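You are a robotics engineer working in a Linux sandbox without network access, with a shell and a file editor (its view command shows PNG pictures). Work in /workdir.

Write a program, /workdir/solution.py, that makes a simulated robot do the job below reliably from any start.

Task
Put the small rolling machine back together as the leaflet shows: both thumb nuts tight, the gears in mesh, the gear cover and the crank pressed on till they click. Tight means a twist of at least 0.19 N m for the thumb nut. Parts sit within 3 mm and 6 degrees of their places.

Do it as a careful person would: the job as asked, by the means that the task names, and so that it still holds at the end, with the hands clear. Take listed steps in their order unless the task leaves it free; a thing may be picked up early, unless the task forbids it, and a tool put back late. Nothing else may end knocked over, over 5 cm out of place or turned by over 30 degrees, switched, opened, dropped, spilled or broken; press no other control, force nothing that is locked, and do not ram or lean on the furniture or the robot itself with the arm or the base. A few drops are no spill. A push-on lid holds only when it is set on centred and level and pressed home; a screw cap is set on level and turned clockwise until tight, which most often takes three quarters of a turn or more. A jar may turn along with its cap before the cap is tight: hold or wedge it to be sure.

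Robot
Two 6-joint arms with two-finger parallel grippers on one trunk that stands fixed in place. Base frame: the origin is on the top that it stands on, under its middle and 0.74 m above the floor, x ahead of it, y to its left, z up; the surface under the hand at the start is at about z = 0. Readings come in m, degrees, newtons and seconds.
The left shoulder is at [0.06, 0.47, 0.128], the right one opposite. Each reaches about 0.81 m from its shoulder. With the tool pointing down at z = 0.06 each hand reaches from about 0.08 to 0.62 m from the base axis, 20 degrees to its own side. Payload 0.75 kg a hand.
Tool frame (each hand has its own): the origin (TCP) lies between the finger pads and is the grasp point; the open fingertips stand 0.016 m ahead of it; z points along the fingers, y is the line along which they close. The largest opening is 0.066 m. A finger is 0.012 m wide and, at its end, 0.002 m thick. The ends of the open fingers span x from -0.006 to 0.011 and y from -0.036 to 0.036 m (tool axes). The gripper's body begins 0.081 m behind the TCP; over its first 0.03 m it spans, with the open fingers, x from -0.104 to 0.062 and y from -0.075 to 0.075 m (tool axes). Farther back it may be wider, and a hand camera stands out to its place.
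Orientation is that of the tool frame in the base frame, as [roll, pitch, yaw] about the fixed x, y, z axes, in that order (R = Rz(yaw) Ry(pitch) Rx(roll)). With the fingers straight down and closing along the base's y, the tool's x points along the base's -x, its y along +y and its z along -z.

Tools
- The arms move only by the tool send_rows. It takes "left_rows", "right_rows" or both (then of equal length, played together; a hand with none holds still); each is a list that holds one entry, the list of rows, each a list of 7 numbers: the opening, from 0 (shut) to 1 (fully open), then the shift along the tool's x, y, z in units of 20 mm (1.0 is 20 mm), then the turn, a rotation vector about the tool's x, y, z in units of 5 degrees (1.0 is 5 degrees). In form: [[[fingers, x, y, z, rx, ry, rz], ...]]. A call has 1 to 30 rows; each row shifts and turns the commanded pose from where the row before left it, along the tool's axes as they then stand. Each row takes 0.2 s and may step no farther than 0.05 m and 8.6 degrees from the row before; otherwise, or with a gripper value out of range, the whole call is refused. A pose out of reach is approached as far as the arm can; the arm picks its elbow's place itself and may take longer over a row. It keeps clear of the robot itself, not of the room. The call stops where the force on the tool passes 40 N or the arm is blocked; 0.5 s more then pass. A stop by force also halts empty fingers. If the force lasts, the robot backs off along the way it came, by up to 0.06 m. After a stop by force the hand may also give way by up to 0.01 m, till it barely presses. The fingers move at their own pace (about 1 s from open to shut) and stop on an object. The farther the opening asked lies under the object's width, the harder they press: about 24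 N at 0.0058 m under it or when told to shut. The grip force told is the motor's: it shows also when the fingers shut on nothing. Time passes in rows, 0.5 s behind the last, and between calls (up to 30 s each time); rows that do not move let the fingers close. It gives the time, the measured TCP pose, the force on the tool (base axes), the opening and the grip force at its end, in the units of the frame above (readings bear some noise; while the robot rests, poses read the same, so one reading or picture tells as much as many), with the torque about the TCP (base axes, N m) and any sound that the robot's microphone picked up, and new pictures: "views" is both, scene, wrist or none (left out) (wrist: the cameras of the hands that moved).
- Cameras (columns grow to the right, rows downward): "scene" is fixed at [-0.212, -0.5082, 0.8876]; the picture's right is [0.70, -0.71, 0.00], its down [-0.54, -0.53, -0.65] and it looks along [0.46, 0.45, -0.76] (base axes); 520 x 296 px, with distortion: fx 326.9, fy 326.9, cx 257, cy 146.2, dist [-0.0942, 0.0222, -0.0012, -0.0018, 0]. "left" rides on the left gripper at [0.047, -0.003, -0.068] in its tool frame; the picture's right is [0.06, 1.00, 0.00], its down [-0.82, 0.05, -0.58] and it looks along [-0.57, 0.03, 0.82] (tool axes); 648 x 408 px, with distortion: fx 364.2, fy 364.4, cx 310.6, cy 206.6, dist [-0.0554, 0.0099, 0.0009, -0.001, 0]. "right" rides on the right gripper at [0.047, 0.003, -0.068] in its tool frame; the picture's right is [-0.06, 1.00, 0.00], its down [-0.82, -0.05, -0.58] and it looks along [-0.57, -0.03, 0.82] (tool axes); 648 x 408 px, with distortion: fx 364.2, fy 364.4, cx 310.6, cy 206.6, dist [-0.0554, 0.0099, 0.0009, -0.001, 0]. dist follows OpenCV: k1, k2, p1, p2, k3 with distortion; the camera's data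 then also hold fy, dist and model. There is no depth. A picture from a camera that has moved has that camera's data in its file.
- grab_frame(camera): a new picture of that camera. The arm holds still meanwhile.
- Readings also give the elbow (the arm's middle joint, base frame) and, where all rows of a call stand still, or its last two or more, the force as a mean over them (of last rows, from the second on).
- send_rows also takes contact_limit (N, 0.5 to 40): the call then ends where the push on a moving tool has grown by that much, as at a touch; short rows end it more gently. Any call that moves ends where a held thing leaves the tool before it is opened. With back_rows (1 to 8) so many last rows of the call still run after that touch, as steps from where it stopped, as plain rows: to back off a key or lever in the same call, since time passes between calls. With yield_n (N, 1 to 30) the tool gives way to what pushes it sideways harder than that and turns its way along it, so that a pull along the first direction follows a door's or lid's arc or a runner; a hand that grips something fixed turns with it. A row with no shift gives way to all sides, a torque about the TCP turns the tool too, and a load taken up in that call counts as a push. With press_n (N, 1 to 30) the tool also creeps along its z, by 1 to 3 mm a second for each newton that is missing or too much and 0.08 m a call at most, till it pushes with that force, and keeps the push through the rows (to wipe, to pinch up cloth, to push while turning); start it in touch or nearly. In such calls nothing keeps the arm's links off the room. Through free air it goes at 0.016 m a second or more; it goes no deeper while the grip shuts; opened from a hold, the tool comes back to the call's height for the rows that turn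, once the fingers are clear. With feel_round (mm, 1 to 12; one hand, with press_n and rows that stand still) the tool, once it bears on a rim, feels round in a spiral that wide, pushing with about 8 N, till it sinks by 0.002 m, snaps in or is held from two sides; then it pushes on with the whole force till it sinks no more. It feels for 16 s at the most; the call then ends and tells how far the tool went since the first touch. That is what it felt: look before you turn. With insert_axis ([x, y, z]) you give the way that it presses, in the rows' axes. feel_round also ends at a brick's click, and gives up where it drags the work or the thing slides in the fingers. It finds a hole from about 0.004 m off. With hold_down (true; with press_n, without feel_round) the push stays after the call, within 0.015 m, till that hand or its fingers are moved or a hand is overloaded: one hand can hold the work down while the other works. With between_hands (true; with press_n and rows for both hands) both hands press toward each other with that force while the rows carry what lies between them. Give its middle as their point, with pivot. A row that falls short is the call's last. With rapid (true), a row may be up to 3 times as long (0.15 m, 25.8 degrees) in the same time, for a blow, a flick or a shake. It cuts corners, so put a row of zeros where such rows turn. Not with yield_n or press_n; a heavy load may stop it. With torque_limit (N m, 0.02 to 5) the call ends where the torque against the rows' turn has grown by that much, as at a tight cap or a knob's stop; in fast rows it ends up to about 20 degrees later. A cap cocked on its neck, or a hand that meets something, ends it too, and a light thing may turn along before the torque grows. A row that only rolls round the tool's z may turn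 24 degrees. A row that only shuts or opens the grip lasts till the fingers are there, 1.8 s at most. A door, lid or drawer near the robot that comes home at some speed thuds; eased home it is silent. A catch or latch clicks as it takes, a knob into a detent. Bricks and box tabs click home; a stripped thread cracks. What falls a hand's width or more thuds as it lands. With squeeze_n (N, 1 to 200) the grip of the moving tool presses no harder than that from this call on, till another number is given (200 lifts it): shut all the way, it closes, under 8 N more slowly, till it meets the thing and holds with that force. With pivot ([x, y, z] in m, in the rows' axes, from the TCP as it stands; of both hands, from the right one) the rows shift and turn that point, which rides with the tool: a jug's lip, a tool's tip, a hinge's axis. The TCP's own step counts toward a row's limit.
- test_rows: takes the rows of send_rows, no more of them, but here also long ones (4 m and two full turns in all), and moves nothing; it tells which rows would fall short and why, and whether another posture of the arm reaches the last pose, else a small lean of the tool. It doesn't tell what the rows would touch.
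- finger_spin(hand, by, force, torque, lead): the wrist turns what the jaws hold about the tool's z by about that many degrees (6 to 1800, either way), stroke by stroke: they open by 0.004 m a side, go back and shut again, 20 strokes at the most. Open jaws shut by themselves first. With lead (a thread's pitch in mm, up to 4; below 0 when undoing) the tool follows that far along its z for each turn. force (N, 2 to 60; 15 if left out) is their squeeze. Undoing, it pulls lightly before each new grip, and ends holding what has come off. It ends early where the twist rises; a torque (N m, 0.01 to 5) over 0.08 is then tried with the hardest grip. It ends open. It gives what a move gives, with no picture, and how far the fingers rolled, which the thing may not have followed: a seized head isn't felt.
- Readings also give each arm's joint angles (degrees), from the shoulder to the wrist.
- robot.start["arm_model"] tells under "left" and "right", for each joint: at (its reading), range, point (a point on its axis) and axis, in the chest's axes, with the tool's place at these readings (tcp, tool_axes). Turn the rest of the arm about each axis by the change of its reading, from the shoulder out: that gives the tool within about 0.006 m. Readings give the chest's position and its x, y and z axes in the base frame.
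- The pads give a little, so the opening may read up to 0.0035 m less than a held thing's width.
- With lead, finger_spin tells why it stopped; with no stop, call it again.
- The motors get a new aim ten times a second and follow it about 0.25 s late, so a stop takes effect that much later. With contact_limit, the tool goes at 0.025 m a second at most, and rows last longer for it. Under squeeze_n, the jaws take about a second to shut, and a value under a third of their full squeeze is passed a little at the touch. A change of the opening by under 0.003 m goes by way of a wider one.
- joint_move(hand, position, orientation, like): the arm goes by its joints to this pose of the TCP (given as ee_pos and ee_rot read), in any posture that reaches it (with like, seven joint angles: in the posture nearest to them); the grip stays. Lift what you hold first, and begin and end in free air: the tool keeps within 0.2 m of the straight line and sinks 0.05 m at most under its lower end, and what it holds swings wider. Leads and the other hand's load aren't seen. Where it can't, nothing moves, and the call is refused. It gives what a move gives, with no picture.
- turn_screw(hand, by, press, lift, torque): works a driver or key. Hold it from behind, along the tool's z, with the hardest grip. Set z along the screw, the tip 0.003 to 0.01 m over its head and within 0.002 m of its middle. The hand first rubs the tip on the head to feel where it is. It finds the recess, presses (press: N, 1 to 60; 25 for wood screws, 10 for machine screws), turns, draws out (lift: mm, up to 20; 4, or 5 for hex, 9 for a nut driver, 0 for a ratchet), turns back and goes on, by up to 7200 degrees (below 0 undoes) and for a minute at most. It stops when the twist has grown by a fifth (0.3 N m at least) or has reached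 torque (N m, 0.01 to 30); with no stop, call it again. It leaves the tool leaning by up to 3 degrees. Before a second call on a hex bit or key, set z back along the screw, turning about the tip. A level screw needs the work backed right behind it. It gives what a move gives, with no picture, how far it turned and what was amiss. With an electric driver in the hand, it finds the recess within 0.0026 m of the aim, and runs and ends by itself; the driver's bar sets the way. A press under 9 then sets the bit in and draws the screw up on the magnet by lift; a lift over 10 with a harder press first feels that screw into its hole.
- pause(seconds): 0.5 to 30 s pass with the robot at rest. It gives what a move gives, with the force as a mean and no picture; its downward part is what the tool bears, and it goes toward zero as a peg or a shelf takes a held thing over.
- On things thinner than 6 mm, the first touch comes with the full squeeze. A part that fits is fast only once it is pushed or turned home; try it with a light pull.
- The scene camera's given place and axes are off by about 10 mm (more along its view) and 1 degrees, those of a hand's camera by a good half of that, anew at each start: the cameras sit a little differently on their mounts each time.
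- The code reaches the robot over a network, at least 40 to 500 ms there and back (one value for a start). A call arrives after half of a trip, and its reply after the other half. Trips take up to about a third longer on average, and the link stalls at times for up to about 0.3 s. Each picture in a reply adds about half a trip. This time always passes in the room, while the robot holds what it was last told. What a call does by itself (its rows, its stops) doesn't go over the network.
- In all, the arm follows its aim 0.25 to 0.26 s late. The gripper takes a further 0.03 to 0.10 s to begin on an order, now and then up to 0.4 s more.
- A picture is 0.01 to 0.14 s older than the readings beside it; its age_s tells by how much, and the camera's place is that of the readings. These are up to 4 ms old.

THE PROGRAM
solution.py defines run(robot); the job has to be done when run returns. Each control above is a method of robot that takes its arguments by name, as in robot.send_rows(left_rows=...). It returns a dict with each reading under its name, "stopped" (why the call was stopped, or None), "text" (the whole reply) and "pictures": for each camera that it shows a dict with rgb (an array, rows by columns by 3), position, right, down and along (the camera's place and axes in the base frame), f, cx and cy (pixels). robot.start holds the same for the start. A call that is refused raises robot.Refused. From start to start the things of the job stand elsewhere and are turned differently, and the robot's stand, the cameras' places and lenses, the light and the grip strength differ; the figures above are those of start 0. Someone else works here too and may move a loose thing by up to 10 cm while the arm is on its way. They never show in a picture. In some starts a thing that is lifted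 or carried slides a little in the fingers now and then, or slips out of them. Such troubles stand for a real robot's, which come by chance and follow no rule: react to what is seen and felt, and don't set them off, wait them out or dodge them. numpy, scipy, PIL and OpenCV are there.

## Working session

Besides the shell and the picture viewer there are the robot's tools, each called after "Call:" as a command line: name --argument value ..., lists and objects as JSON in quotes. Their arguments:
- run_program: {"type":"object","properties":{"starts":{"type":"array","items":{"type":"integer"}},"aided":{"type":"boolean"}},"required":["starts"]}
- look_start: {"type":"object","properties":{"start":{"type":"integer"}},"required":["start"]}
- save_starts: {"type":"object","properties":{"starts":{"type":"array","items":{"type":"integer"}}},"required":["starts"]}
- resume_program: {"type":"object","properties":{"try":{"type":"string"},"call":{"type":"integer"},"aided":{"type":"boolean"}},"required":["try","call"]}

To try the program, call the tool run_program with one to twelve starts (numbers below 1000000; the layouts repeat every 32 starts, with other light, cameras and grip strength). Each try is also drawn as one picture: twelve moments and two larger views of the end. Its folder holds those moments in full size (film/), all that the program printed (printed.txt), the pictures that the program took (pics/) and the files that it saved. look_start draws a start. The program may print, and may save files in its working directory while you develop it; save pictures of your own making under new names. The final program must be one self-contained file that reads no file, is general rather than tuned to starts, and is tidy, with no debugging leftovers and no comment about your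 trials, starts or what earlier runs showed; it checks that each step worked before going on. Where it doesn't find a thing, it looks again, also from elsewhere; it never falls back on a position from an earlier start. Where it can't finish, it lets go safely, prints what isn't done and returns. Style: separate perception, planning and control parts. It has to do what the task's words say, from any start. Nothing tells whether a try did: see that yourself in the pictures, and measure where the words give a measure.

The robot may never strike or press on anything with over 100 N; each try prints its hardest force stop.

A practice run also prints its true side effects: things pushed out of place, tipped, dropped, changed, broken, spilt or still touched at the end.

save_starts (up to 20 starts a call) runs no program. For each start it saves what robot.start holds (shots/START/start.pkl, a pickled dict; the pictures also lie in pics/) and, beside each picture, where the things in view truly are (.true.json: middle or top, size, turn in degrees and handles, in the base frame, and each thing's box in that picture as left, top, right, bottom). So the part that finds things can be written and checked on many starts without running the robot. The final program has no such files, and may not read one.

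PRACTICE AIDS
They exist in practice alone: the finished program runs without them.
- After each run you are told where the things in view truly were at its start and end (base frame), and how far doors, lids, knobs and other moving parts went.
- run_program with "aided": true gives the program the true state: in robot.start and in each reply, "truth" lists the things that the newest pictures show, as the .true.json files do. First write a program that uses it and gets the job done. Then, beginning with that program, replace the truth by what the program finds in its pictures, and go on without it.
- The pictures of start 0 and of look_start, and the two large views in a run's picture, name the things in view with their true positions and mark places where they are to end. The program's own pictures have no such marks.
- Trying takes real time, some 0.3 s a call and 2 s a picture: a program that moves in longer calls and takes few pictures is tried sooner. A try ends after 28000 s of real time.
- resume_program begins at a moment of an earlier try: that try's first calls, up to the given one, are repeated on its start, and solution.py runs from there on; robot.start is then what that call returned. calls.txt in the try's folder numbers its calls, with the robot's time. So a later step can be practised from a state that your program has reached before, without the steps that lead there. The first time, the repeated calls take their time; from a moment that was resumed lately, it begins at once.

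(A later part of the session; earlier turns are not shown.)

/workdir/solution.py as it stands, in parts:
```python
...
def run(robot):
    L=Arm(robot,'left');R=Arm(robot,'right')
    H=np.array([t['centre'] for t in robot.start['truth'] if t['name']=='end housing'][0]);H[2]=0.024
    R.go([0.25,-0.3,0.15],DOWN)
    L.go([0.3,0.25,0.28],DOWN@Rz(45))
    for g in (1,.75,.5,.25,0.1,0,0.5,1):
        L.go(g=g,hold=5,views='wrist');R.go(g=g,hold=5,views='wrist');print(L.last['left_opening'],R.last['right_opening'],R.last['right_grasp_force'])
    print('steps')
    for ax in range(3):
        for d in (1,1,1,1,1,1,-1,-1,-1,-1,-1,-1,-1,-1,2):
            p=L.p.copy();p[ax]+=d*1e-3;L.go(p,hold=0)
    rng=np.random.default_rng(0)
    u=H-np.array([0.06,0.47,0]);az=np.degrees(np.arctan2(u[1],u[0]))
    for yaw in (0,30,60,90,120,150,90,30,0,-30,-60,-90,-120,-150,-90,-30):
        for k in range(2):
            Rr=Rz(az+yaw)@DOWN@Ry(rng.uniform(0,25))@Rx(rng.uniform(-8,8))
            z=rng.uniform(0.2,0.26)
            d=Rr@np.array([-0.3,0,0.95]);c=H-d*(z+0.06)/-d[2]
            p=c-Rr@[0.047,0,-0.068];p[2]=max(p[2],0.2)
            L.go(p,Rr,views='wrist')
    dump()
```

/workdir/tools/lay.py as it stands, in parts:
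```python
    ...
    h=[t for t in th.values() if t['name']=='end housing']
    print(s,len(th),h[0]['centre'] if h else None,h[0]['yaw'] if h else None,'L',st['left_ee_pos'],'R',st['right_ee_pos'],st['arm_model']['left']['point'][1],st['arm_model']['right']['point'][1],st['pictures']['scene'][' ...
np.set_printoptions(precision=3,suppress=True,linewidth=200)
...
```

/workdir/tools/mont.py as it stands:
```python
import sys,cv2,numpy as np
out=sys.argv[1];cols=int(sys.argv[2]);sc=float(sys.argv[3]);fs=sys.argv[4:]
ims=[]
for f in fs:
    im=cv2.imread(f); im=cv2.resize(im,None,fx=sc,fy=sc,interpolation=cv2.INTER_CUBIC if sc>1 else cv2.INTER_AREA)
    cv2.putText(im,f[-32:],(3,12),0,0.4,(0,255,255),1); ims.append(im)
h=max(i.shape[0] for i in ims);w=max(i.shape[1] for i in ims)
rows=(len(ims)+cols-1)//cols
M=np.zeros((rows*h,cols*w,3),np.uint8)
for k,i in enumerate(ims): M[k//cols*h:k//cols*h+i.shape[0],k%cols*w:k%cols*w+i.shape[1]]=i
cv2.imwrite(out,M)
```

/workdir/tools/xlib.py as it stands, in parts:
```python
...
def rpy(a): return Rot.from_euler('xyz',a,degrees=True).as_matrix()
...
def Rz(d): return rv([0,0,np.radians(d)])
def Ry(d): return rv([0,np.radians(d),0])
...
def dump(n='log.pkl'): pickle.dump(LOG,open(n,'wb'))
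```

```bash
cd /workdir; for s in 17; do grep -A46 steps runs/005_start$s/printed.txt | python3 -c "
import sys,re,numpy as np
for l in list(sys.stdin)[1:]:
    c=np.array(re.search(r'cmd \[(.*?)\]',l)[1].split(),float)*1e3;e=np.array(re.search(r'mm \[(.*?)\]',l)[1].split(),float)
    print(c.round(1),(c+e).round(1),re.search(r'F (.*?) wall',l)[1])
"; done; grep -v '^[lr]' runs/005_start17/printed.txt; python3 tools/mont.py v/a.png 4 0.7 $(ls runs/005_start17/pics/*_left.png | sed -n '2p;4p;5p;7p;10p;13p;16p;20p;24p;28p;32p;36p')
```

```text
[301. 250. 280.] [299.7 250.3 279.3] [-1.4, 2.1, -0.6] q [42.5, -5.7, 0.0, 86.7, -0.1, 99.2, -2.3]
[302. 250. 280.] [299.7 250.2 279.4] [-1.9, 1.0, -0.7] q [42.5, -5.7, 0.0, 86.7, -0.1, 99.2, -2.3]
[303. 250. 280.] [300.3 250.  278.2] [-1.1, 1.1, -0.7] q [42.5, -5.4, 0.0, 86.7, -0.1, 99.2, -2.4]
[304. 250. 280.] [301.2 250.1 277.7] [-1.6, 1.8, -0.9] q [42.4, -5.3, 0.0, 86.6, 0.0, 99.2, -2.5]
[305. 250. 280.] [302.4 250.5 277.8] [-2.4, 1.7, -1.9] q [42.2, -5.2, 0.0, 86.5, 0.0, 99.2, -2.7]
[306. 250. 280.] [303.5 250.5 278.7] [-2.3, 0.9, -2.3] q [42.0, -5.0, 0.0, 86.1, 0.0, 99.4, -2.8]
[305. 250. 280.] [303.6 250.4 278.8] [-1.6, 0.8, -1.5] q [42.0, -5.0, 0.0, 86.1, 0.0, 99.4, -2.8]
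[304. 250. 280.] [303.7 250.4 278.9] [0.3, 0.4, 0.0] q [42.0, -5.0, 0.0, 86.1, 0.0, 99.4, -2.8]
[303. 250. 280.] [303.7 250.4 278.9] [-0.5, 1.1, 0.0] q [42.0, -5.0, 0.0, 86.1, 0.0, 99.4, -2.8]
[302. 250. 280.] [303.7 250.4 278.9] [0.6, 0.1, 0.0] q [42.0, -5.0, 0.0, 86.1, 0.0, 99.4, -2.8]
[301. 250. 280.] [303.3 250.  278.9] [1.3, -0.8, 0.7] q [42.1, -5.0, 0.0, 86.1, 0.0, 99.4, -2.5]
[300. 250. 280.] [303.2 250.  278.9] [1.0, -0.4, 0.5] q [42.1, -5.0, 0.0, 86.1, 0.0, 99.4, -2.5]
[299. 250. 280.] [302.4 250.1 278.1] [1.8, -1.6, 1.1] q [42.2, -5.1, 0.0, 86.3, 0.0, 99.4, -2.4]
[298. 250. 280.] [301.7 250.1 278.6] [2.0, -0.2, 0.6] q [42.3, -5.2, 0.0, 86.4, 0.0, 99.4, -2.3]
[300. 250. 280.] [301.6 250.  278.7] [0.1, -0.5, -0.2] q [42.4, -5.2, 0.0, 86.4, 0.0, 99.4, -2.3]
[300. 251. 280.] [301.6 250.  278.7] [0.8, -1.1, 0.3] q [42.4, -5.2, 0.0, 86.4, 0.0, 99.4, -2.3]
[300. 252. 280.] [301.5 250.1 278.2] [1.0, -1.6, 1.4] q [42.4, -5.3, 0.0, 86.5, 0.0, 99.3, -2.3]
[300. 253. 280.] [301.3 250.3 278.3] [2.5, -1.9, 2.0] q [42.3, -5.3, 0.0, 86.5, 0.0, 99.3, -2.5]
[300. 254. 280.] [301.3 250.4 278.2] [1.9, -2.5, 2.0] q [42.3, -5.3, 0.0, 86.6, 0.0, 99.3, -2.5]
[300. 255. 280.] [300.7 251.6 278.7] [1.9, -1.1, 2.3] q [42.2, -5.5, 0.0, 86.8, 0.0, 99.3, -2.6]
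[300. 256. 280.] [301.  253.  277.8] [1.7, -2.1, 2.3] q [42.0, -5.6, 0.0, 87.0, 0.0, 99.2, -2.9]
[300. 255. 280.] [300.6 253.4 278.1] [2.5, -1.0, 0.9] q [42.0, -5.8, 0.0, 87.1, 0.0, 99.2, -2.9]
[300. 254. 280.] [300.6 253.4 278.1] [1.5, -1.4, 0.5] q [42.0, -5.8, 0.0, 87.1, 0.0, 99.2, -2.9]
[300. 253. 280.] [300.6 253.4 278.1] [-0.3, -0.4, -0.5] q [42.0, -5.8, 0.0, 87.1, 0.0, 99.2, -2.9]
[300. 252. 280.] [300.6 253.4 278.2] [-0.1, -0.7, -0.7] q [42.0, -5.8, 0.0, 87.1, 0.0, 99.2, -2.9]
[300. 251. 280.] [300.6 253.4 278.3] [-0.1, 1.0, -1.6] q [42.0, -5.8, 0.0, 87.1, 0.0, 99.2, -2.8]
[300. 250. 280.] [300.7 252.9 278.1] [-0.5, 1.3, -0.7] q [42.0, -5.8, 0.0, 87.1, 0.0, 99.2, -2.6]
[300. 249. 280.] [300.1 252.5 278.3] [-1.2, 1.6, -0.8] q [42.2, -5.7, 0.0, 87.0, 0.0, 99.2, -2.5]
[300. 248. 280.] [299.7 251.4 278.5] [-0.5, 1.5, -2.3] q [42.4, -5.7, 0.0, 86.9, 0.0, 99.2, -2.3]
[300. 250. 280.] [299.8 251.4 278.6] [-0.7, 0.0, -0.2] q [42.4, -5.7, 0.0, 86.9, 0.0, 99.2, -2.3]
[300. 250. 281.] [299.7 251.4 278.7] [-1.1, 1.8, -1.3] q [42.4, -5.7, 0.0, 86.8, 0.0, 99.3, -2.3]
[300. 250. 282.] [299.5 251.6 279.2] [-1.4, 2.2, -1.1] q [42.4, -5.7, 0.0, 86.7, 0.0, 99.5, -2.3]
[300. 250. 283.] [299.4 251.7 281. ] [-1.8, 1.0, -2.0] q [42.4, -5.7, 0.0, 86.4, 0.0, 99.8, -2.3]
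[300. 250. 284.] [299.7 251.7 282.2] [-1.9, 0.7, -1.6] q [42.4, -5.7, 0.0, 86.2, 0.0, 99.9, -2.3]
[300. 250. 285.] [299.4 252.  282.9] [-2.4, 2.6, -2.4] q [42.4, -5.6, 0.0, 86.0, 0.0, 100.2, -2.3]
[300. 250. 286.] [299.  251.8 284.1] [-2.0, 2.0, -2.2] q [42.4, -5.6, 0.0, 85.8, 0.0, 100.4, -2.3]
[300. 250. 285.] [299.  251.9 284.6] [-0.5, 1.6, -1.4] q [42.4, -5.6, 0.0, 85.7, 0.0, 100.5, -2.3]
[300. 250. 284.] [300.  251.1 284.7] [0.1, 0.2, 0.5] q [42.4, -5.6, 0.0, 85.6, 0.0, 100.1, -2.3]
[300. 250. 283.] [300.1 251.  284.6] [0.0, 0.7, 0.6] q [42.4, -5.6, 0.0, 85.7, 0.0, 100.1, -2.3]
[300. 250. 282.] [300.7 250.3 284.6] [-0.1, -0.3, 1.4] q [42.4, -5.6, 0.0, 85.7, 0.0, 99.9, -2.3]
[300. 250. 281.] [300.6 250.6 283. ] [0.8, -0.5, 1.4] q [42.4, -5.6, 0.0, 86.0, 0.0, 99.6, -2.3]
[300. 250. 280.] [300.8 250.4 280.8] [1.1, -0.6, 2.5] q [42.4, -5.6, 0.0, 86.4, 0.0, 99.3, -2.3]
[300. 250. 279.] [301.1 250.1 280.6] [1.1, -0.3, 1.8] q [42.4, -5.6, 0.0, 86.4, 0.0, 99.2, -2.3]
[300. 250. 278.] [300.8 250.5 278.5] [2.0, -1.3, 0.5] q [42.4, -5.6, 0.0, 86.9, 0.0, 98.9, -2.3]
[300. 250. 280.] [300.5 250.8 278.5] [-1.2, 0.7, 0.1] q [42.4, -5.6, 0.0, 86.9, 0.0, 99.0, -2.3]
[249.4 118.6 208.3] [250.9 121.8 207.3] [-1.8, 4.0, -0.6] q [62.9, 18.9, 0.0, 69.9, -3.3, 107.7, 1.9]
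0.0659 0.0659 0.1
0.05 0.05 0.1
0.0329 0.0329 0.1
0.0159 0.0159 0.1
0.0059 0.0059 0.0
0.0 0.0 23.0
0.0329 0.0329 0.0
0.0659 0.0659 0.0
steps
```

View /workdir/v/a.png

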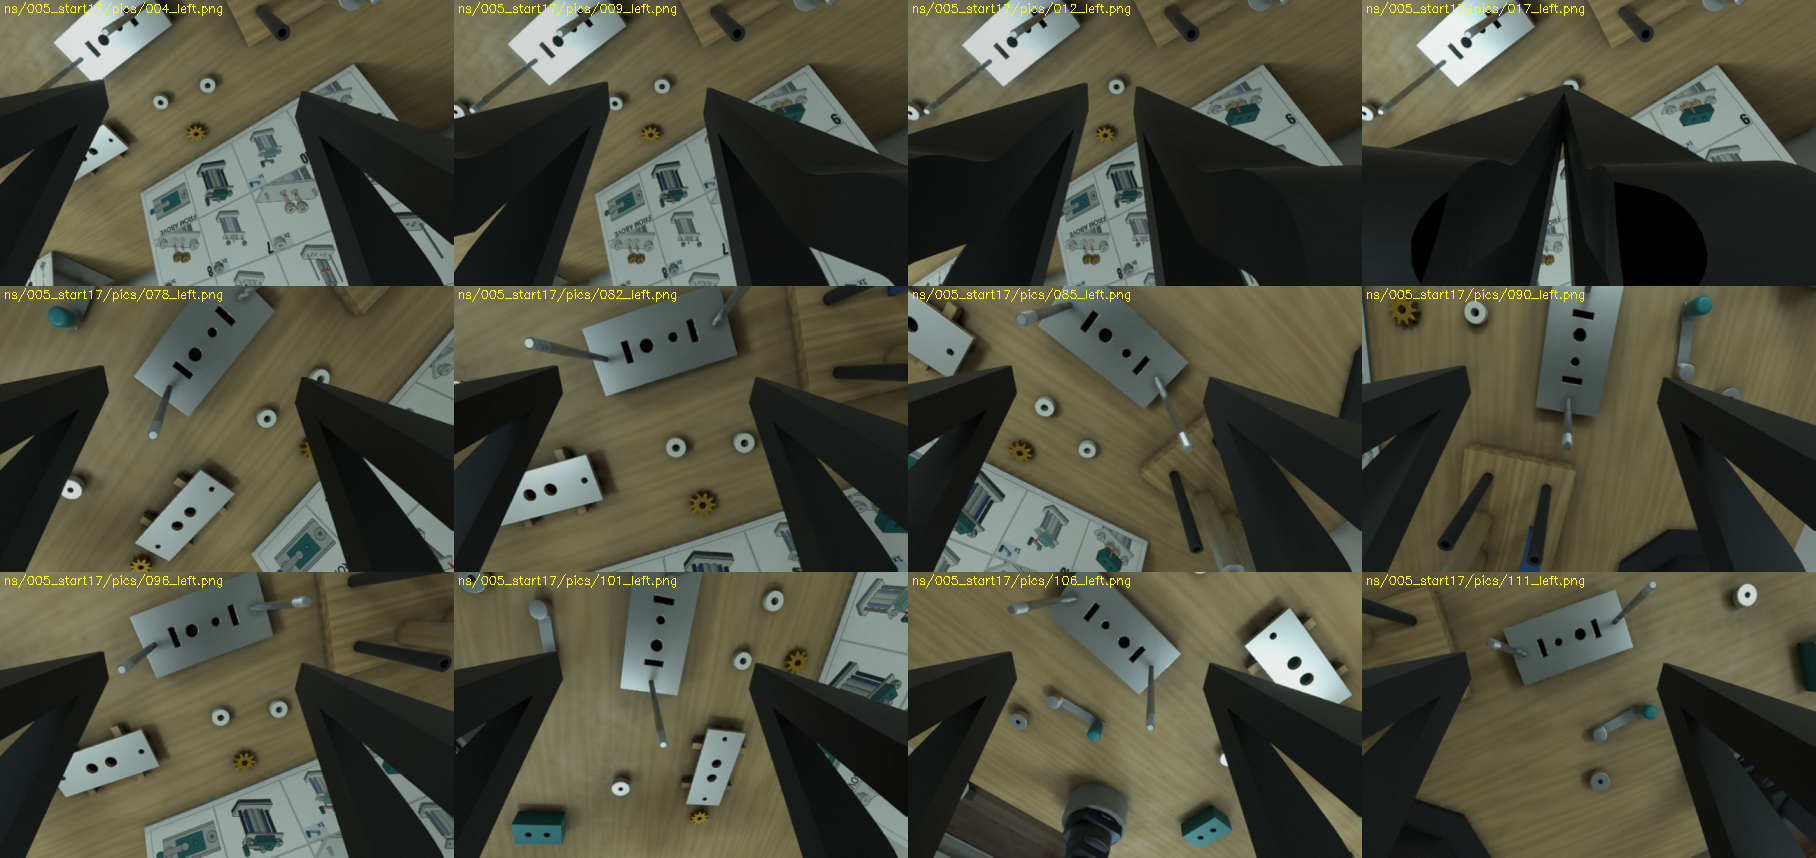

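```bash
cd /workdir; grep '^left' runs/005_start7/printed.txt | sed -n '1,2p;54,72p' | sed 's/wall.*//; s/  */ /g' | cut -c8-; python3 - <<'E'
import pickle,numpy as np,sys
sys.path.insert(0,'tools')
from xlib import *
from scipy.optimize import least_squares
def fk(q,side,P):
    s=1 if side=='left' else -1
    R=Rz(-s*q[0])@Ry(q[1]);p=np.array([0.06,0.47*s,0.128])+R@[P[0],0,P[1]]
    R=R@Ry(q[3]+P[4]);p=p+R@[P[5],0,P[2]]
    R=R@Rz(-s*q[4])@Ry(q[5]+P[6])@Rz(-s*q[6]+P[7]);return p+R@[P[8],0,P[3]],R
for side in('left','right'):
    D=[]
    for s in range(32):
        st=pickle.load(open(f'shots/{s}/start.pkl','rb'));D.append(st)
    for s in(4,7,17):D+=pickle.load(open(f'runs/005_start{s}/log.pkl','rb'))
    def res(P):
        r=[]
        for d in D:
            p,R=fk(d[side+'_joint angles'],side,P)
            r.append([*(p-d[side+'_ee_pos'])*1e3,*np.degrees(Rot.from_matrix(R.T@rpy(d[side+'_ee_rot'])).as_rotvec())*5])
        return np.ravel(r)
    o=least_squares(res,[0.06,0.3,0.3,0.2,0,0,0,0,0]);print(side,o.x,o.fun.reshape(-1,6).std(0))
E
```

```text
4.6 cmd [0.3 0.25 0.28] err mm [-1.7 2.5 -1.6] deg [0.5648 0.1449 0.6987] F [-1.9, 1.9, -1.8] q [42.6, -6.0, 0.0, 87.3, -0.3, 99.3, -1.8] 
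6.4 cmd [0.3 0.25 0.28] err mm [-1.5 2.3 -1.3] deg [0.4945 0.0737 0.6989] F [-0.8, 0.4, -1.8] q [42.6, -6.0, 0.0, 87.2, -0.3, 99.3, -1.8] 
76.2 cmd [0.3 0.25 0.28] err mm [ 0.2 -0.9 -0.3] deg [ 0.2125 -0.2118 0.2 ] F [0.5, -0.3, -0.1] q [42.8, -5.6, 0.0, 86.5, -0.3, 99.1, -2.0] 
78.2 cmd [0.2826 0.1086 0.2083] err mm [ 0.072 3.4008 -3.6079] deg [ 0.5869 -0.2078 0.1372] F [-1.8, 3.5, -1.1] q [59.7, 24.6, 0.0, 61.6, -3.5, 110.3, 1.8] 
79.9 cmd [0.2723 0.1853 0.2707] err mm [-0.2539 -1.0154 -4.6882] deg [ 1.0488 -0.1622 0.2705] F [2.6, -2.8, 2.5] q [51.1, 0.7, 0.0, 82.0, 4.2, 98.8, -4.9] 
81.8 cmd [0.3018 0.1362 0.2388] err mm [ 0.359 1.4197 -2.4246] deg [ 0.7698 -0.1293 -0.6229] F [-2.4, 3.3, -0.9] q [49.8, 19.8, 0.0, 62.8, 9.1, 110.4, 25.2] 
83.1 cmd [0.3273 0.1261 0.2033] err mm [ 1.2063 2.0778 -2.2402] deg [ 0.9648 -0.2296 0.3606] F [-5.3, 3.1, -1.2] q [46.4, 30.6, 0.0, 54.2, 13.2, 115.7, 24.9] 
84.5 cmd [0.3227 0.1041 0.2478] err mm [ 0.9021 5.0225 -9.4429] deg [-0.9022 0.2404 -2.9655] F [-3.0, 3.3, -2.5] q [48.7, 35.6, 0.0, 37.9, 14.2, 125.3, 53.6] 
86.2 cmd [0.2538 0.1517 0.2454] err mm [ 5.2307 6.4943 -11.9369] deg [-0.4053 0.5972 -3.0876] F [1.9, -2.0, 1.3] q [53.3, 0.5, 0.0, 88.8, 7.7, 88.8, 53.5] 
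88.1 cmd [0.277 0.1229 0.2122] err mm [ 1.0871 7.5524 -9.9667] deg [-0.7511 0.0166 -3.2341] F [-1.4, 1.3, -0.9] q [53.4, 9.5, 0.0, 83.2, 7.8, 88.9, 83.0] 
89.4 cmd [0.2479 0.1216 0.2525] err mm [ 1.7912 6.6265 -17.4609] deg [ 0.1724 0.9198 -3.2574] F [0.1, -0.9, -2.2] q [59.0, 4.7, 0.0, 83.0, 3.9, 90.2, 89.0] 
91.2 cmd [0.2958 0.1412 0.2658] err mm [ 0.9335 6.3322 -11.1349] deg [-0.7909 0.252 -3.2756] F [-1.5, 1.1, -0.9] q [45.8, 5.5, 0.0, 79.6, 16.1, 92.1, 106.3] 
92.5 cmd [0.2949 0.1818 0.2417] err mm [ 3.8068 4.2103 -13.4373] deg [-0.7052 0.7571 -2.9753] F [2.7, -1.4, 1.8] q [36.9, -3.3, 0.0, 97.6, 25.3, 80.4, 94.7] 
94.4 cmd [0.2865 0.1546 0.2133] err mm [ 2.9927 5.9337 -7.975 ] deg [-0.9919 0.0883 -3.1567] F [-0.9, 0.5, -0.4] q [46.3, -3.0, 0.0, 99.9, 14.6, 71.6, 132.8] 
95.5 cmd [0.2791 0.157 0.2234] err mm [ 5.6646 4.6982 -12.3051] deg [-0.6826 0.6497 -3.2418] F [2.0, -1.8, -0.1] q [47.3, -4.8, 0.0, 100.9, 13.5, 70.5, 134.4] 
98.2 cmd [0.2691 0.1532 0.2641] err mm [ 2.9706 9.5554 -10.9687] deg [-0.8403 0.4821 -2.3175] F [-1.2, 1.8, -0.4] q [47.9, -0.6, 0.0, 87.2, 14.1, 89.2, 79.8] 
99.5 cmd [0.2745 0.1309 0.2288] err mm [ 1.5782 9.4884 -10.1448] deg [-0.7261 0.323 -3.246 ] F [-2.1, 2.4, -1.9] q [51.8, 6.2, 0.0, 84.6, 9.8, 89.0, 81.6] 
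102.1 cmd [0.291 0.1162 0.2298] err mm [ 1.7993 6.626 -9.7864] deg [-0.6657 0.1768 -2.4426] F [-2.6, 3.3, -1.2] q [54.1, 22.2, 0.0, 62.2, 4.6, 109.9, 25.4] 
103.2 cmd [0.3122 0.0972 0.2408] err mm [ -4.3041 6.4712 -11.8384] deg [-1.6018 -0.6714 -3.2905] F [-2.9, 3.4, -1.4] q [53.6, 35.2, 0.0, 40.0, 6.3, 125.2, 25.2] 
105.3 cmd [0.2781 0.1771 0.2618] err mm [ 0.4862 9.3021 -16.642 ] deg [-1.2192 -0.3119 -2.8095] F [2.1, -2.1, 1.1] q [49.3, 1.0, 0.0, 85.8, 5.5, 95.2, -9.9] 
106.6 cmd [0.2907 0.1541 0.2154] err mm [ -0.5932 11.8096 -13.2581] deg [-1.577 -0.6526 -2.8945] F [-1.8, 1.9, -1.6] q [50.0, 7.8, 0.0, 85.5, 5.5, 92.1, -9.6] 
left [ 0.0593  0.3001  0.3001  0.1998  0.0014 -0.     -0.0349 -0.0425 -0.0001] [0.215  0.1902 0.2415 0.2366 0.2758 0.241 ]
right [ 0.0595  0.2999  0.2999  0.1991 -0.4239  0.0027  0.3757  0.0364 -0.0001] [0.17   0.2071 0.2037 0.2264 0.2437 0.2193]
```

```bash
cd /workdir; python3 - <<'E'
import pickle,cv2,numpy as np
L=pickle.load(open('runs/005_start17/log.pkl','rb'))
t=[]
for i in (1,5,7,9):
    d=L[i];im=d['pictures'][d['side']]['rgb'][:,:,::-1]
    im=(np.clip((im/255.)**0.55,0,1)*255).astype(np.uint8)
    t.append(cv2.resize(im,None,fx=1.4,fy=1.4,interpolation=cv2.INTER_CUBIC))
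cv2.imwrite('v/a.png',np.vstack([np.hstack(t[:2]),np.hstack(t[2:])]))
E
```

```text
(no output)
```

View /workdir/v/a.png

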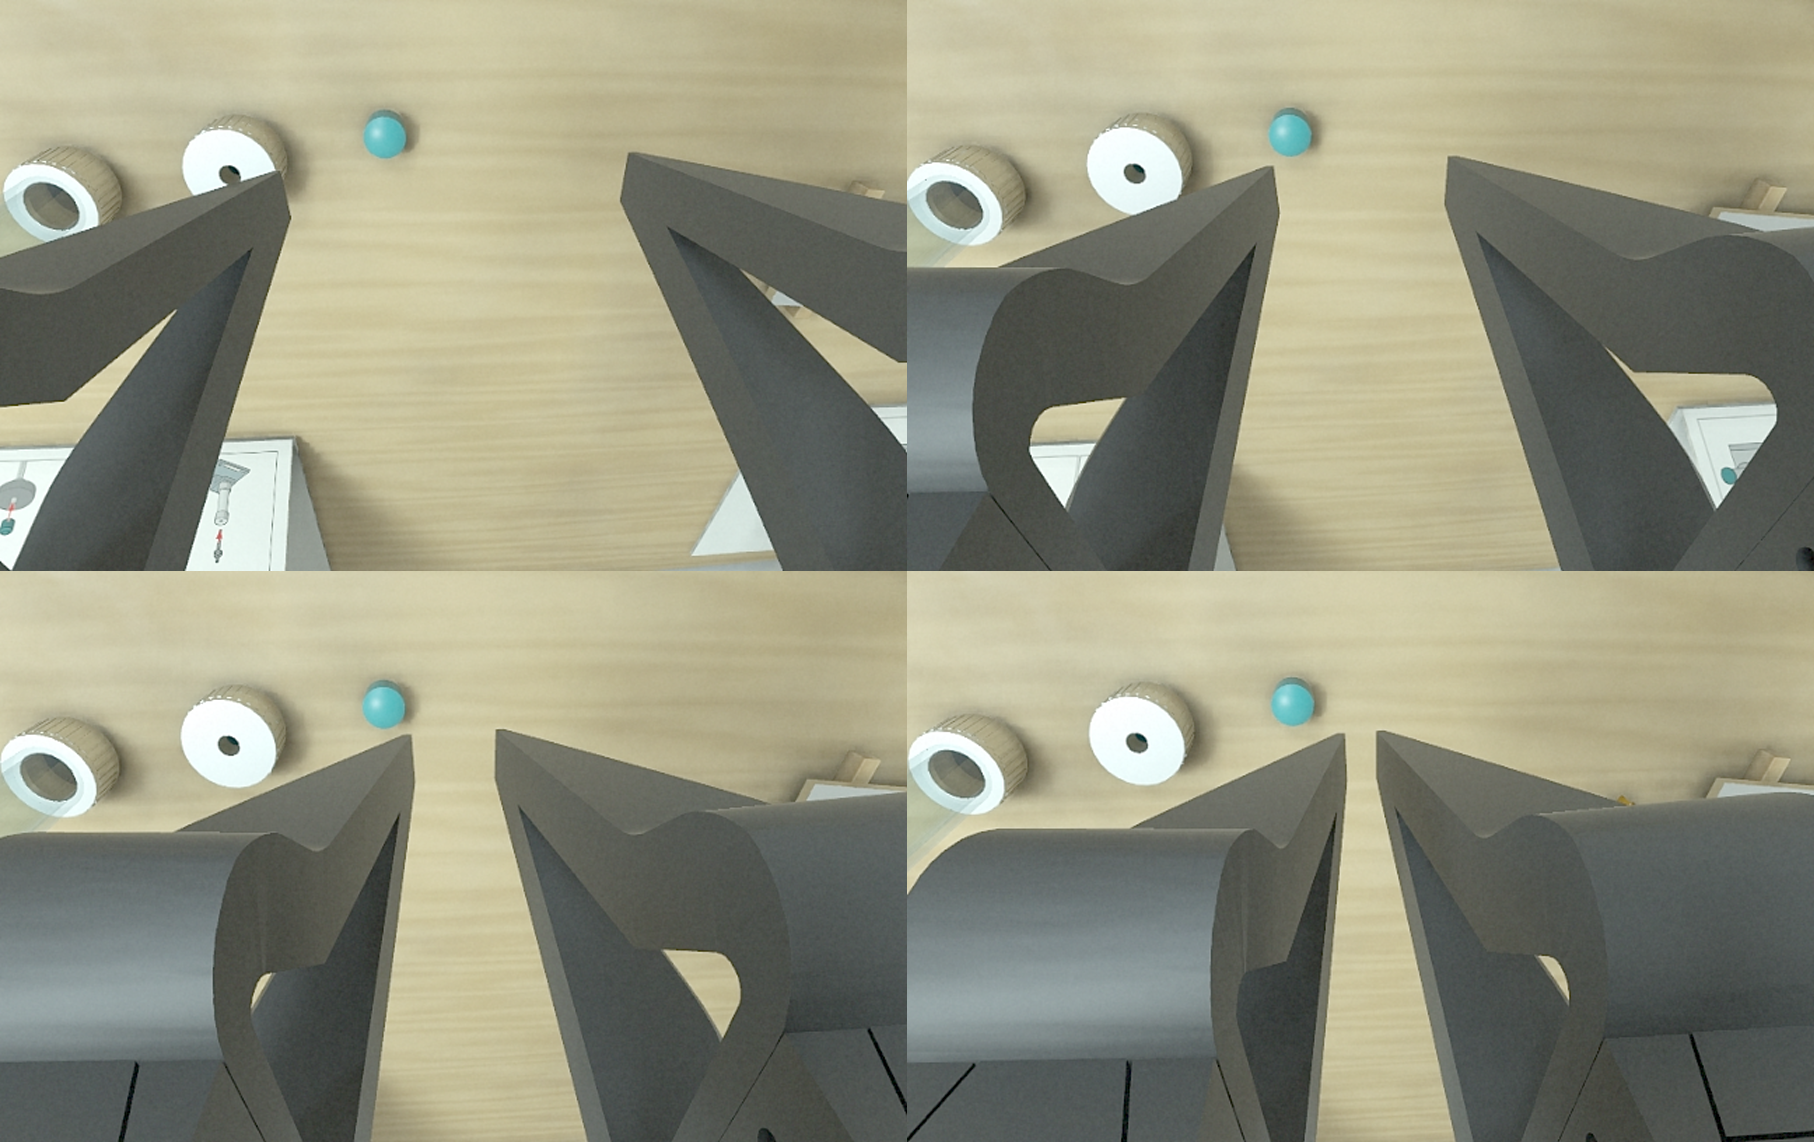

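```bash
cd /workdir; mkdir -p src; cat > tools/core.py <<'E'
import numpy as np, cv2, pickle
from scipy.spatial.transform import Rotation
from scipy.optimize import least_squares
np.set_printoptions(precision=4,suppress=True,linewidth=200)
def rot(v): return cv2.Rodrigues(np.asarray(v,float))[0]
def rotvec(R): return Rotation.from_matrix(R).as_rotvec()
def pose(R=np.eye(3),p=(0,0,0)):
    T=np.eye(4);T[:3,:3]=R;T[:3,3]=p;return T
def twist(x): return pose(rot(x[3:6]),x[:3])
def inv(T): return pose(T[:3,:3].T,-T[:3,:3].T@T[:3,3])
def app(T,P): return P@T[:3,:3].T+T[:3,3]
def rpy(a): return Rotation.from_euler('xyz',a,degrees=True).as_matrix()
def campose(p):
    u,_,v=np.linalg.svd(np.c_[p['right'],p['down'],p['along']]);return pose(u@v,p['position'])
def mount(side):
    s=1 if side=='left' else -1
    r=np.array([0.0599*s,0.9982,0]);a=np.array([-0.5736,0.0344*s,0.8184]);u,_,v=np.linalg.svd(np.c_[r,np.cross(a,r),a])
    return pose(u@v,[0.0470,-0.0028*s,-0.0682])
class Pic:
    def __init__(s,p):
        s.rgb=p['rgb'];s.img=cv2.GaussianBlur(p['rgb'].astype(np.float32),(0,0),0.6);s.f=np.array([p['f'],p['fy']]);s.c=np.array([p['cx'],p['cy']]);s.d=np.array(p['dist']);s.T=campose(p)
    def proj(s,P):
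        x=P[...,0]/P[...,2];y=P[...,1]/P[...,2];r=np.minimum(x*x+y*y,2);k1,k2,p1,p2,k3=s.d;k=1+r*(k1+r*(k2+r*k3))
        return np.stack([x*k+2*p1*x*y+p2*(r+2*x*x),y*k+p1*(r+2*y*y)+2*p2*x*y],-1)*s.f+s.c
    def normals(s,P,T):
        u=s.proj(P);t=s.proj(P+T*1e-4)-u;t/=np.linalg.norm(t,axis=1,keepdims=True)+1e-12
        return u,np.c_[-t[:,1],t[:,0]]
    def inside(s,u,m=3): return (u[:,0]>m)&(u[:,1]>m)&(u[:,0]<s.img.shape[1]-1-m)&(u[:,1]<s.img.shape[0]-1-m)
    def grad(s,u,n,W):
        o=np.arange(-W-1,W+1.01,0.5);t=np.c_[n[:,1],-n[:,0]];pr=0
        for k in(-1,0,1):
            q=(u[:,None]+k*t[:,None]+o[None,:,None]*n[:,None]).astype(np.float32)
            pr=pr+cv2.remap(s.img,q[...,0],q[...,1],cv2.INTER_LINEAR,borderMode=cv2.BORDER_REPLICATE)/3
        return o[2:-2],pr[:,4:]-pr[:,:-4]
    def edges(s,u,n,W,sign=None):
        o,g=s.grad(u,n,W);m=np.linalg.norm(g,axis=2)
        if sign is not None: m=np.where(g.sum(2)*sign[:,None]>=0,m,0)
        pk=np.zeros_like(m);pk[:,1:-1]=m[:,1:-1]*((m[:,1:-1]>=m[:,:-2])&(m[:,1:-1]>m[:,2:]))
        i=np.argmax(np.minimum(pk,60+0.1*pk)*np.exp(-0.5*(o/W/0.7)**2),1).clip(1,len(o)-2);r=np.arange(len(u))
        a,b,c=m[r,i-1],m[r,i],m[r,i+1]
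        return o[i]+0.5*np.clip(0.5*(a-c)/(a-2*b+c-1e-6),-1,1),pk[r,i],np.sign(g[r,i].sum(1))
E
cat > tools/fingers.py <<'E'
import sys;sys.path.insert(0,'tools')
from core import *
# params (mm): B(x,y,z) far tip corner; A near tip corner; inner edge back point at z=-35 (x,y); outer start (x,y at z=15); outer end (x,y at z=-8)
P0=np.array([-6,0,16, 6,0,16, -15,3, 6,2, 14,18.])
def model(P,op):
    P=P*1e-3;out=[]
    segs=[(P[0:3],P[3:6],6,.2,.8,1),(P[0:3],np.r_[P[6:8],-.035],30,.04,1.3,-1),(np.r_[P[8:10],.015],np.r_[P[10:12],-.008],20,.08,1,1)]
    X=[];T=[];S=[]
    for s in(1,-1):
        for a,b,n,t0,t1,sg in segs:
            t=np.linspace(t0,t1,n)[:,None];X.append((a+(b-a)*t+[0,op/2,0])*[1,s,1]);T.append(np.tile((b-a)*[1,s,1]/np.linalg.norm(b-a),(n,1)));S+=[sg*s]*n
    return np.vstack(X),np.vstack(T),-np.array(S)
G=[]
for s in(4,7,17):
    L=pickle.load(open(f'runs/005_start{s}/log.pkl','rb'))
    for side in('left','right'):
        G.append((side,[(Pic(d['pictures'][side]),d[side+'_opening']) for d in L[:10] if d['side']==side]))
for s in range(32):
    d=pickle.load(open(f'shots/{s}/start.pkl','rb'))
    for side in('left','right'):G.append((side,[(Pic(d['pictures'][side]),d[side+'_opening'])]))
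def cam(side,x): return inv(mount(side)@twist(x*[1e-3,1e-3,1e-3,.01745,.01745,.01745]))
def coarse(side,pics,P):
    pic,op=pics[0];X,T,S=model(P,op);g=pic.img.sum(2);g=np.log(cv2.GaussianBlur(g,(0,0),2.5)+20);gx=cv2.Sobel(g,-1,1,0);gy=cv2.Sobel(g,-1,0,1)
    C=inv(mount(side));Xc=app(C,X);u,n=pic.normals(Xc,T@C[:3,:3].T);a=np.arange(-14,14.1,1);D=np.stack(np.meshgrid(a,a,a),-1).reshape(-1,3)
    U=pic.proj(Xc[None]-D[:,None]*1e-3).round().astype(int);ok=(U[...,0]>0)&(U[...,0]<647)&(U[...,1]>0)&(U[...,1]<407);U=U.clip(0,[647,407])
    sc=(np.clip((gx[U[...,1],U[...,0]]*n[:,0]+gy[U[...,1],U[...,0]]*n[:,1])*S,0,.6)*ok).sum(1)
    return np.r_[D[sc.argmax()],0,0,0]
def solve(G,P,xs,Ws):
    for W in Ws:
        obs=[]
        for (side,pics),x in zip(G,xs):
            C=cam(side,x);o=[]
            for pic,op in pics:
                X,T,S=model(P,op);u,n=pic.normals(app(C,X),T@C[:3,:3].T);d,m,_=pic.edges(u,n,W,S);ok=pic.inside(u)&(m>15)
                if op<0.03: ok&=~np.tile(np.r_[np.zeros(46,bool),np.ones(10,bool)],2)
                o.append((u+n*d[:,None],n,ok))
            obs.append(o)
        def res(P,x,k):
            side,pics=G[k];C=cam(side,x)
            return np.concatenate([(((pic.proj(app(C,model(P,op)[0]))-e)*n).sum(1))[ok] for (pic,op),(e,n,ok) in zip(pics,obs[k])])
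        for it in range(3):
            N=12+6*len(G);H=np.zeros((N,N));b=np.zeros(N);allr=[]
            for k in range(len(G)):
                v=np.r_[P,xs[k]];r=res(P,xs[k],k);J=np.array([(res((v+e)[:12],(v+e)[12:],k)-r)/1e-3 for e in np.eye(18)*1e-3]).T
                w=1/(1+(r/(W/6))**2)/0.5**2/3;ix=np.r_[:12,12+6*k:18+6*k];H[np.ix_(ix,ix)]+=J.T@(J*w[:,None]);b[ix]+=J.T@(w*r);allr.append(r)
            pw=1/np.r_[[3,3,.05,3,3,1,10,10,3,3,10,10],np.tile([3.5,3.5,3.5,.6,.6,.6],len(G))]**2
            d=-np.linalg.solve(H+np.diag(pw),b+pw*np.r_[P-P0,np.ravel(xs)]);P=P+d[:12];xs=xs+d[12:].reshape(-1,6)
        print(W,np.median(np.abs(np.concatenate(allr))),P.round(2))
    return P,xs,allr
P=P0.copy();xs=np.array([coarse(*g,P) for g in G[:6]])
P,xs,_=solve(G[:6],P,xs,(30,20,12,6,3));print(xs)
xs=np.array([coarse(*g,P) for g in G]);P,xs,r=solve(G,P,xs,(12,8,5,3,2))
print(xs[:6]);print(xs.mean(0),xs.std(0),np.abs(xs).max(0));print(np.array([np.median(np.abs(a)) for a in r]).round(2))
pickle.dump((P,xs),open('v/fing.pkl','wb'))
t=[]
for k,j in((1,0),(1,3),(10,0),(21,0)):
    side,pics=G[k];pic,op=pics[j];im=pic.rgb[:,:,::-1].copy()
    for u in pic.proj(app(cam(side,xs[k]),model(P,op)[0])):cv2.circle(im,tuple(u.round().astype(int)),1,(0,0,255),-1)
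    t.append(im)
cv2.imwrite('v/a.png',np.vstack([np.hstack(t[:2]),np.hstack(t[2:])]))
E
python3 tools/fingers.py
```

```text
30 0.24835854126708412 [ -2.33   0.16  16.     2.32  -0.23  18.52 -19.67   5.07   9.63  -0.47  13.27   8.01]
20 0.16084835182238066 [ -1.62  -0.11  16.     3.98  -0.27  16.57 -20.2    5.14   8.52   0.83  13.    11.23]
12 0.1481239302481982 [ -2.01  -0.06  16.     5.76  -0.09  16.25 -20.56   5.17   8.18   2.05  12.82  12.21]
6 0.13979162965169578 [ -2.04  -0.06  16.     6.03  -0.04  16.06 -20.56   5.16   8.14   1.99  12.76  12.18]
3 0.1337244572400439 [ -2.03  -0.06  16.     5.98  -0.04  16.03 -20.57   5.17   8.15   1.99  12.76  12.19]
[[ 7.8039 -3.8608 -5.1706 -0.0835  0.5163 -0.0525]
 [ 6.2086  3.9761 -6.8759 -0.1472  0.0745  0.1368]
 [ 2.9607  3.8366 -2.8541 -0.067   0.8851  0.2681]
 [-0.7585  4.4056 -0.5487 -0.0586 -0.6119  0.2127]
 [ 4.2216  3.133   7.3978 -0.2603  0.5079  0.0797]
 [-4.7236  7.3722 -4.302  -0.3457  0.5651 -0.0158]]
12 0.08587826185348657 [ -1.17  -0.07  16.01   4.19  -0.03  16.06 -19.87   5.17   8.99   2.04  13.57  12.13]
8 0.0766307414629279 [ -1.2   -0.07  16.01   5.96  -0.03  16.03 -19.87   5.16   8.95   2.04  13.51  12.16]
5 0.07415145656130029 [ -1.2   -0.07  16.01   6.04  -0.03  16.03 -19.88   5.16   8.95   2.04  13.51  12.17]
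3 0.07338220743785388 [ -1.2   -0.07  16.01   6.    -0.03  16.03 -19.88   5.16   8.94   2.07  13.51  12.17]
2 0.07240794578844914 [ -1.2   -0.07  16.01   6.01  -0.03  16.03 -19.88   5.16   8.92   2.13  13.51  12.19]
[[ 7.8298 -4.2098 -5.6196  0.1125  0.5302 -0.0477]
 [ 6.1558  3.6071 -7.3091  0.0262  0.0778  0.1333]
 [ 2.9943  3.4365 -3.2964  0.0901  0.8914  0.27  ]
 [-0.7884  4.0021 -0.9909  0.099  -0.6227  0.2094]
 [ 4.2543  2.7146  6.9437 -0.1003  0.5178  0.0825]
 [-4.7543  6.9848 -4.7418 -0.1859  0.5562 -0.0156]]
[ 1.0275  0.49   -0.3891 -0.0339  0.0649  0.0152] [3.9206 3.4449 6.4572 0.2523 0.4683 0.3609] [10.1418  6.9935 15.2757  0.6661  1.3153  1.0283]
[0.23 0.12 0.14 0.11 0.13 0.08 0.06 0.06 0.09 0.05 0.06 0.05 0.05 0.04 0.08 0.04 0.05 0.08 0.07 0.07 0.06 0.06 0.07 0.06 0.08 0.06 0.05 0.07 0.05 0.06 0.07 0.06 0.05 0.07 0.06 0.07 0.05 0.06 0.1
 0.06 0.06 0.05 0.04 0.07 0.05 0.07 0.06 0.06 0.07 0.07 0.06 0.06 0.08 0.05 0.08 0.05 0.05 0.07 0.05 0.05 0.06 0.08 0.06 0.06 0.06 0.06 0.06 0.06 0.06 0.05]
```

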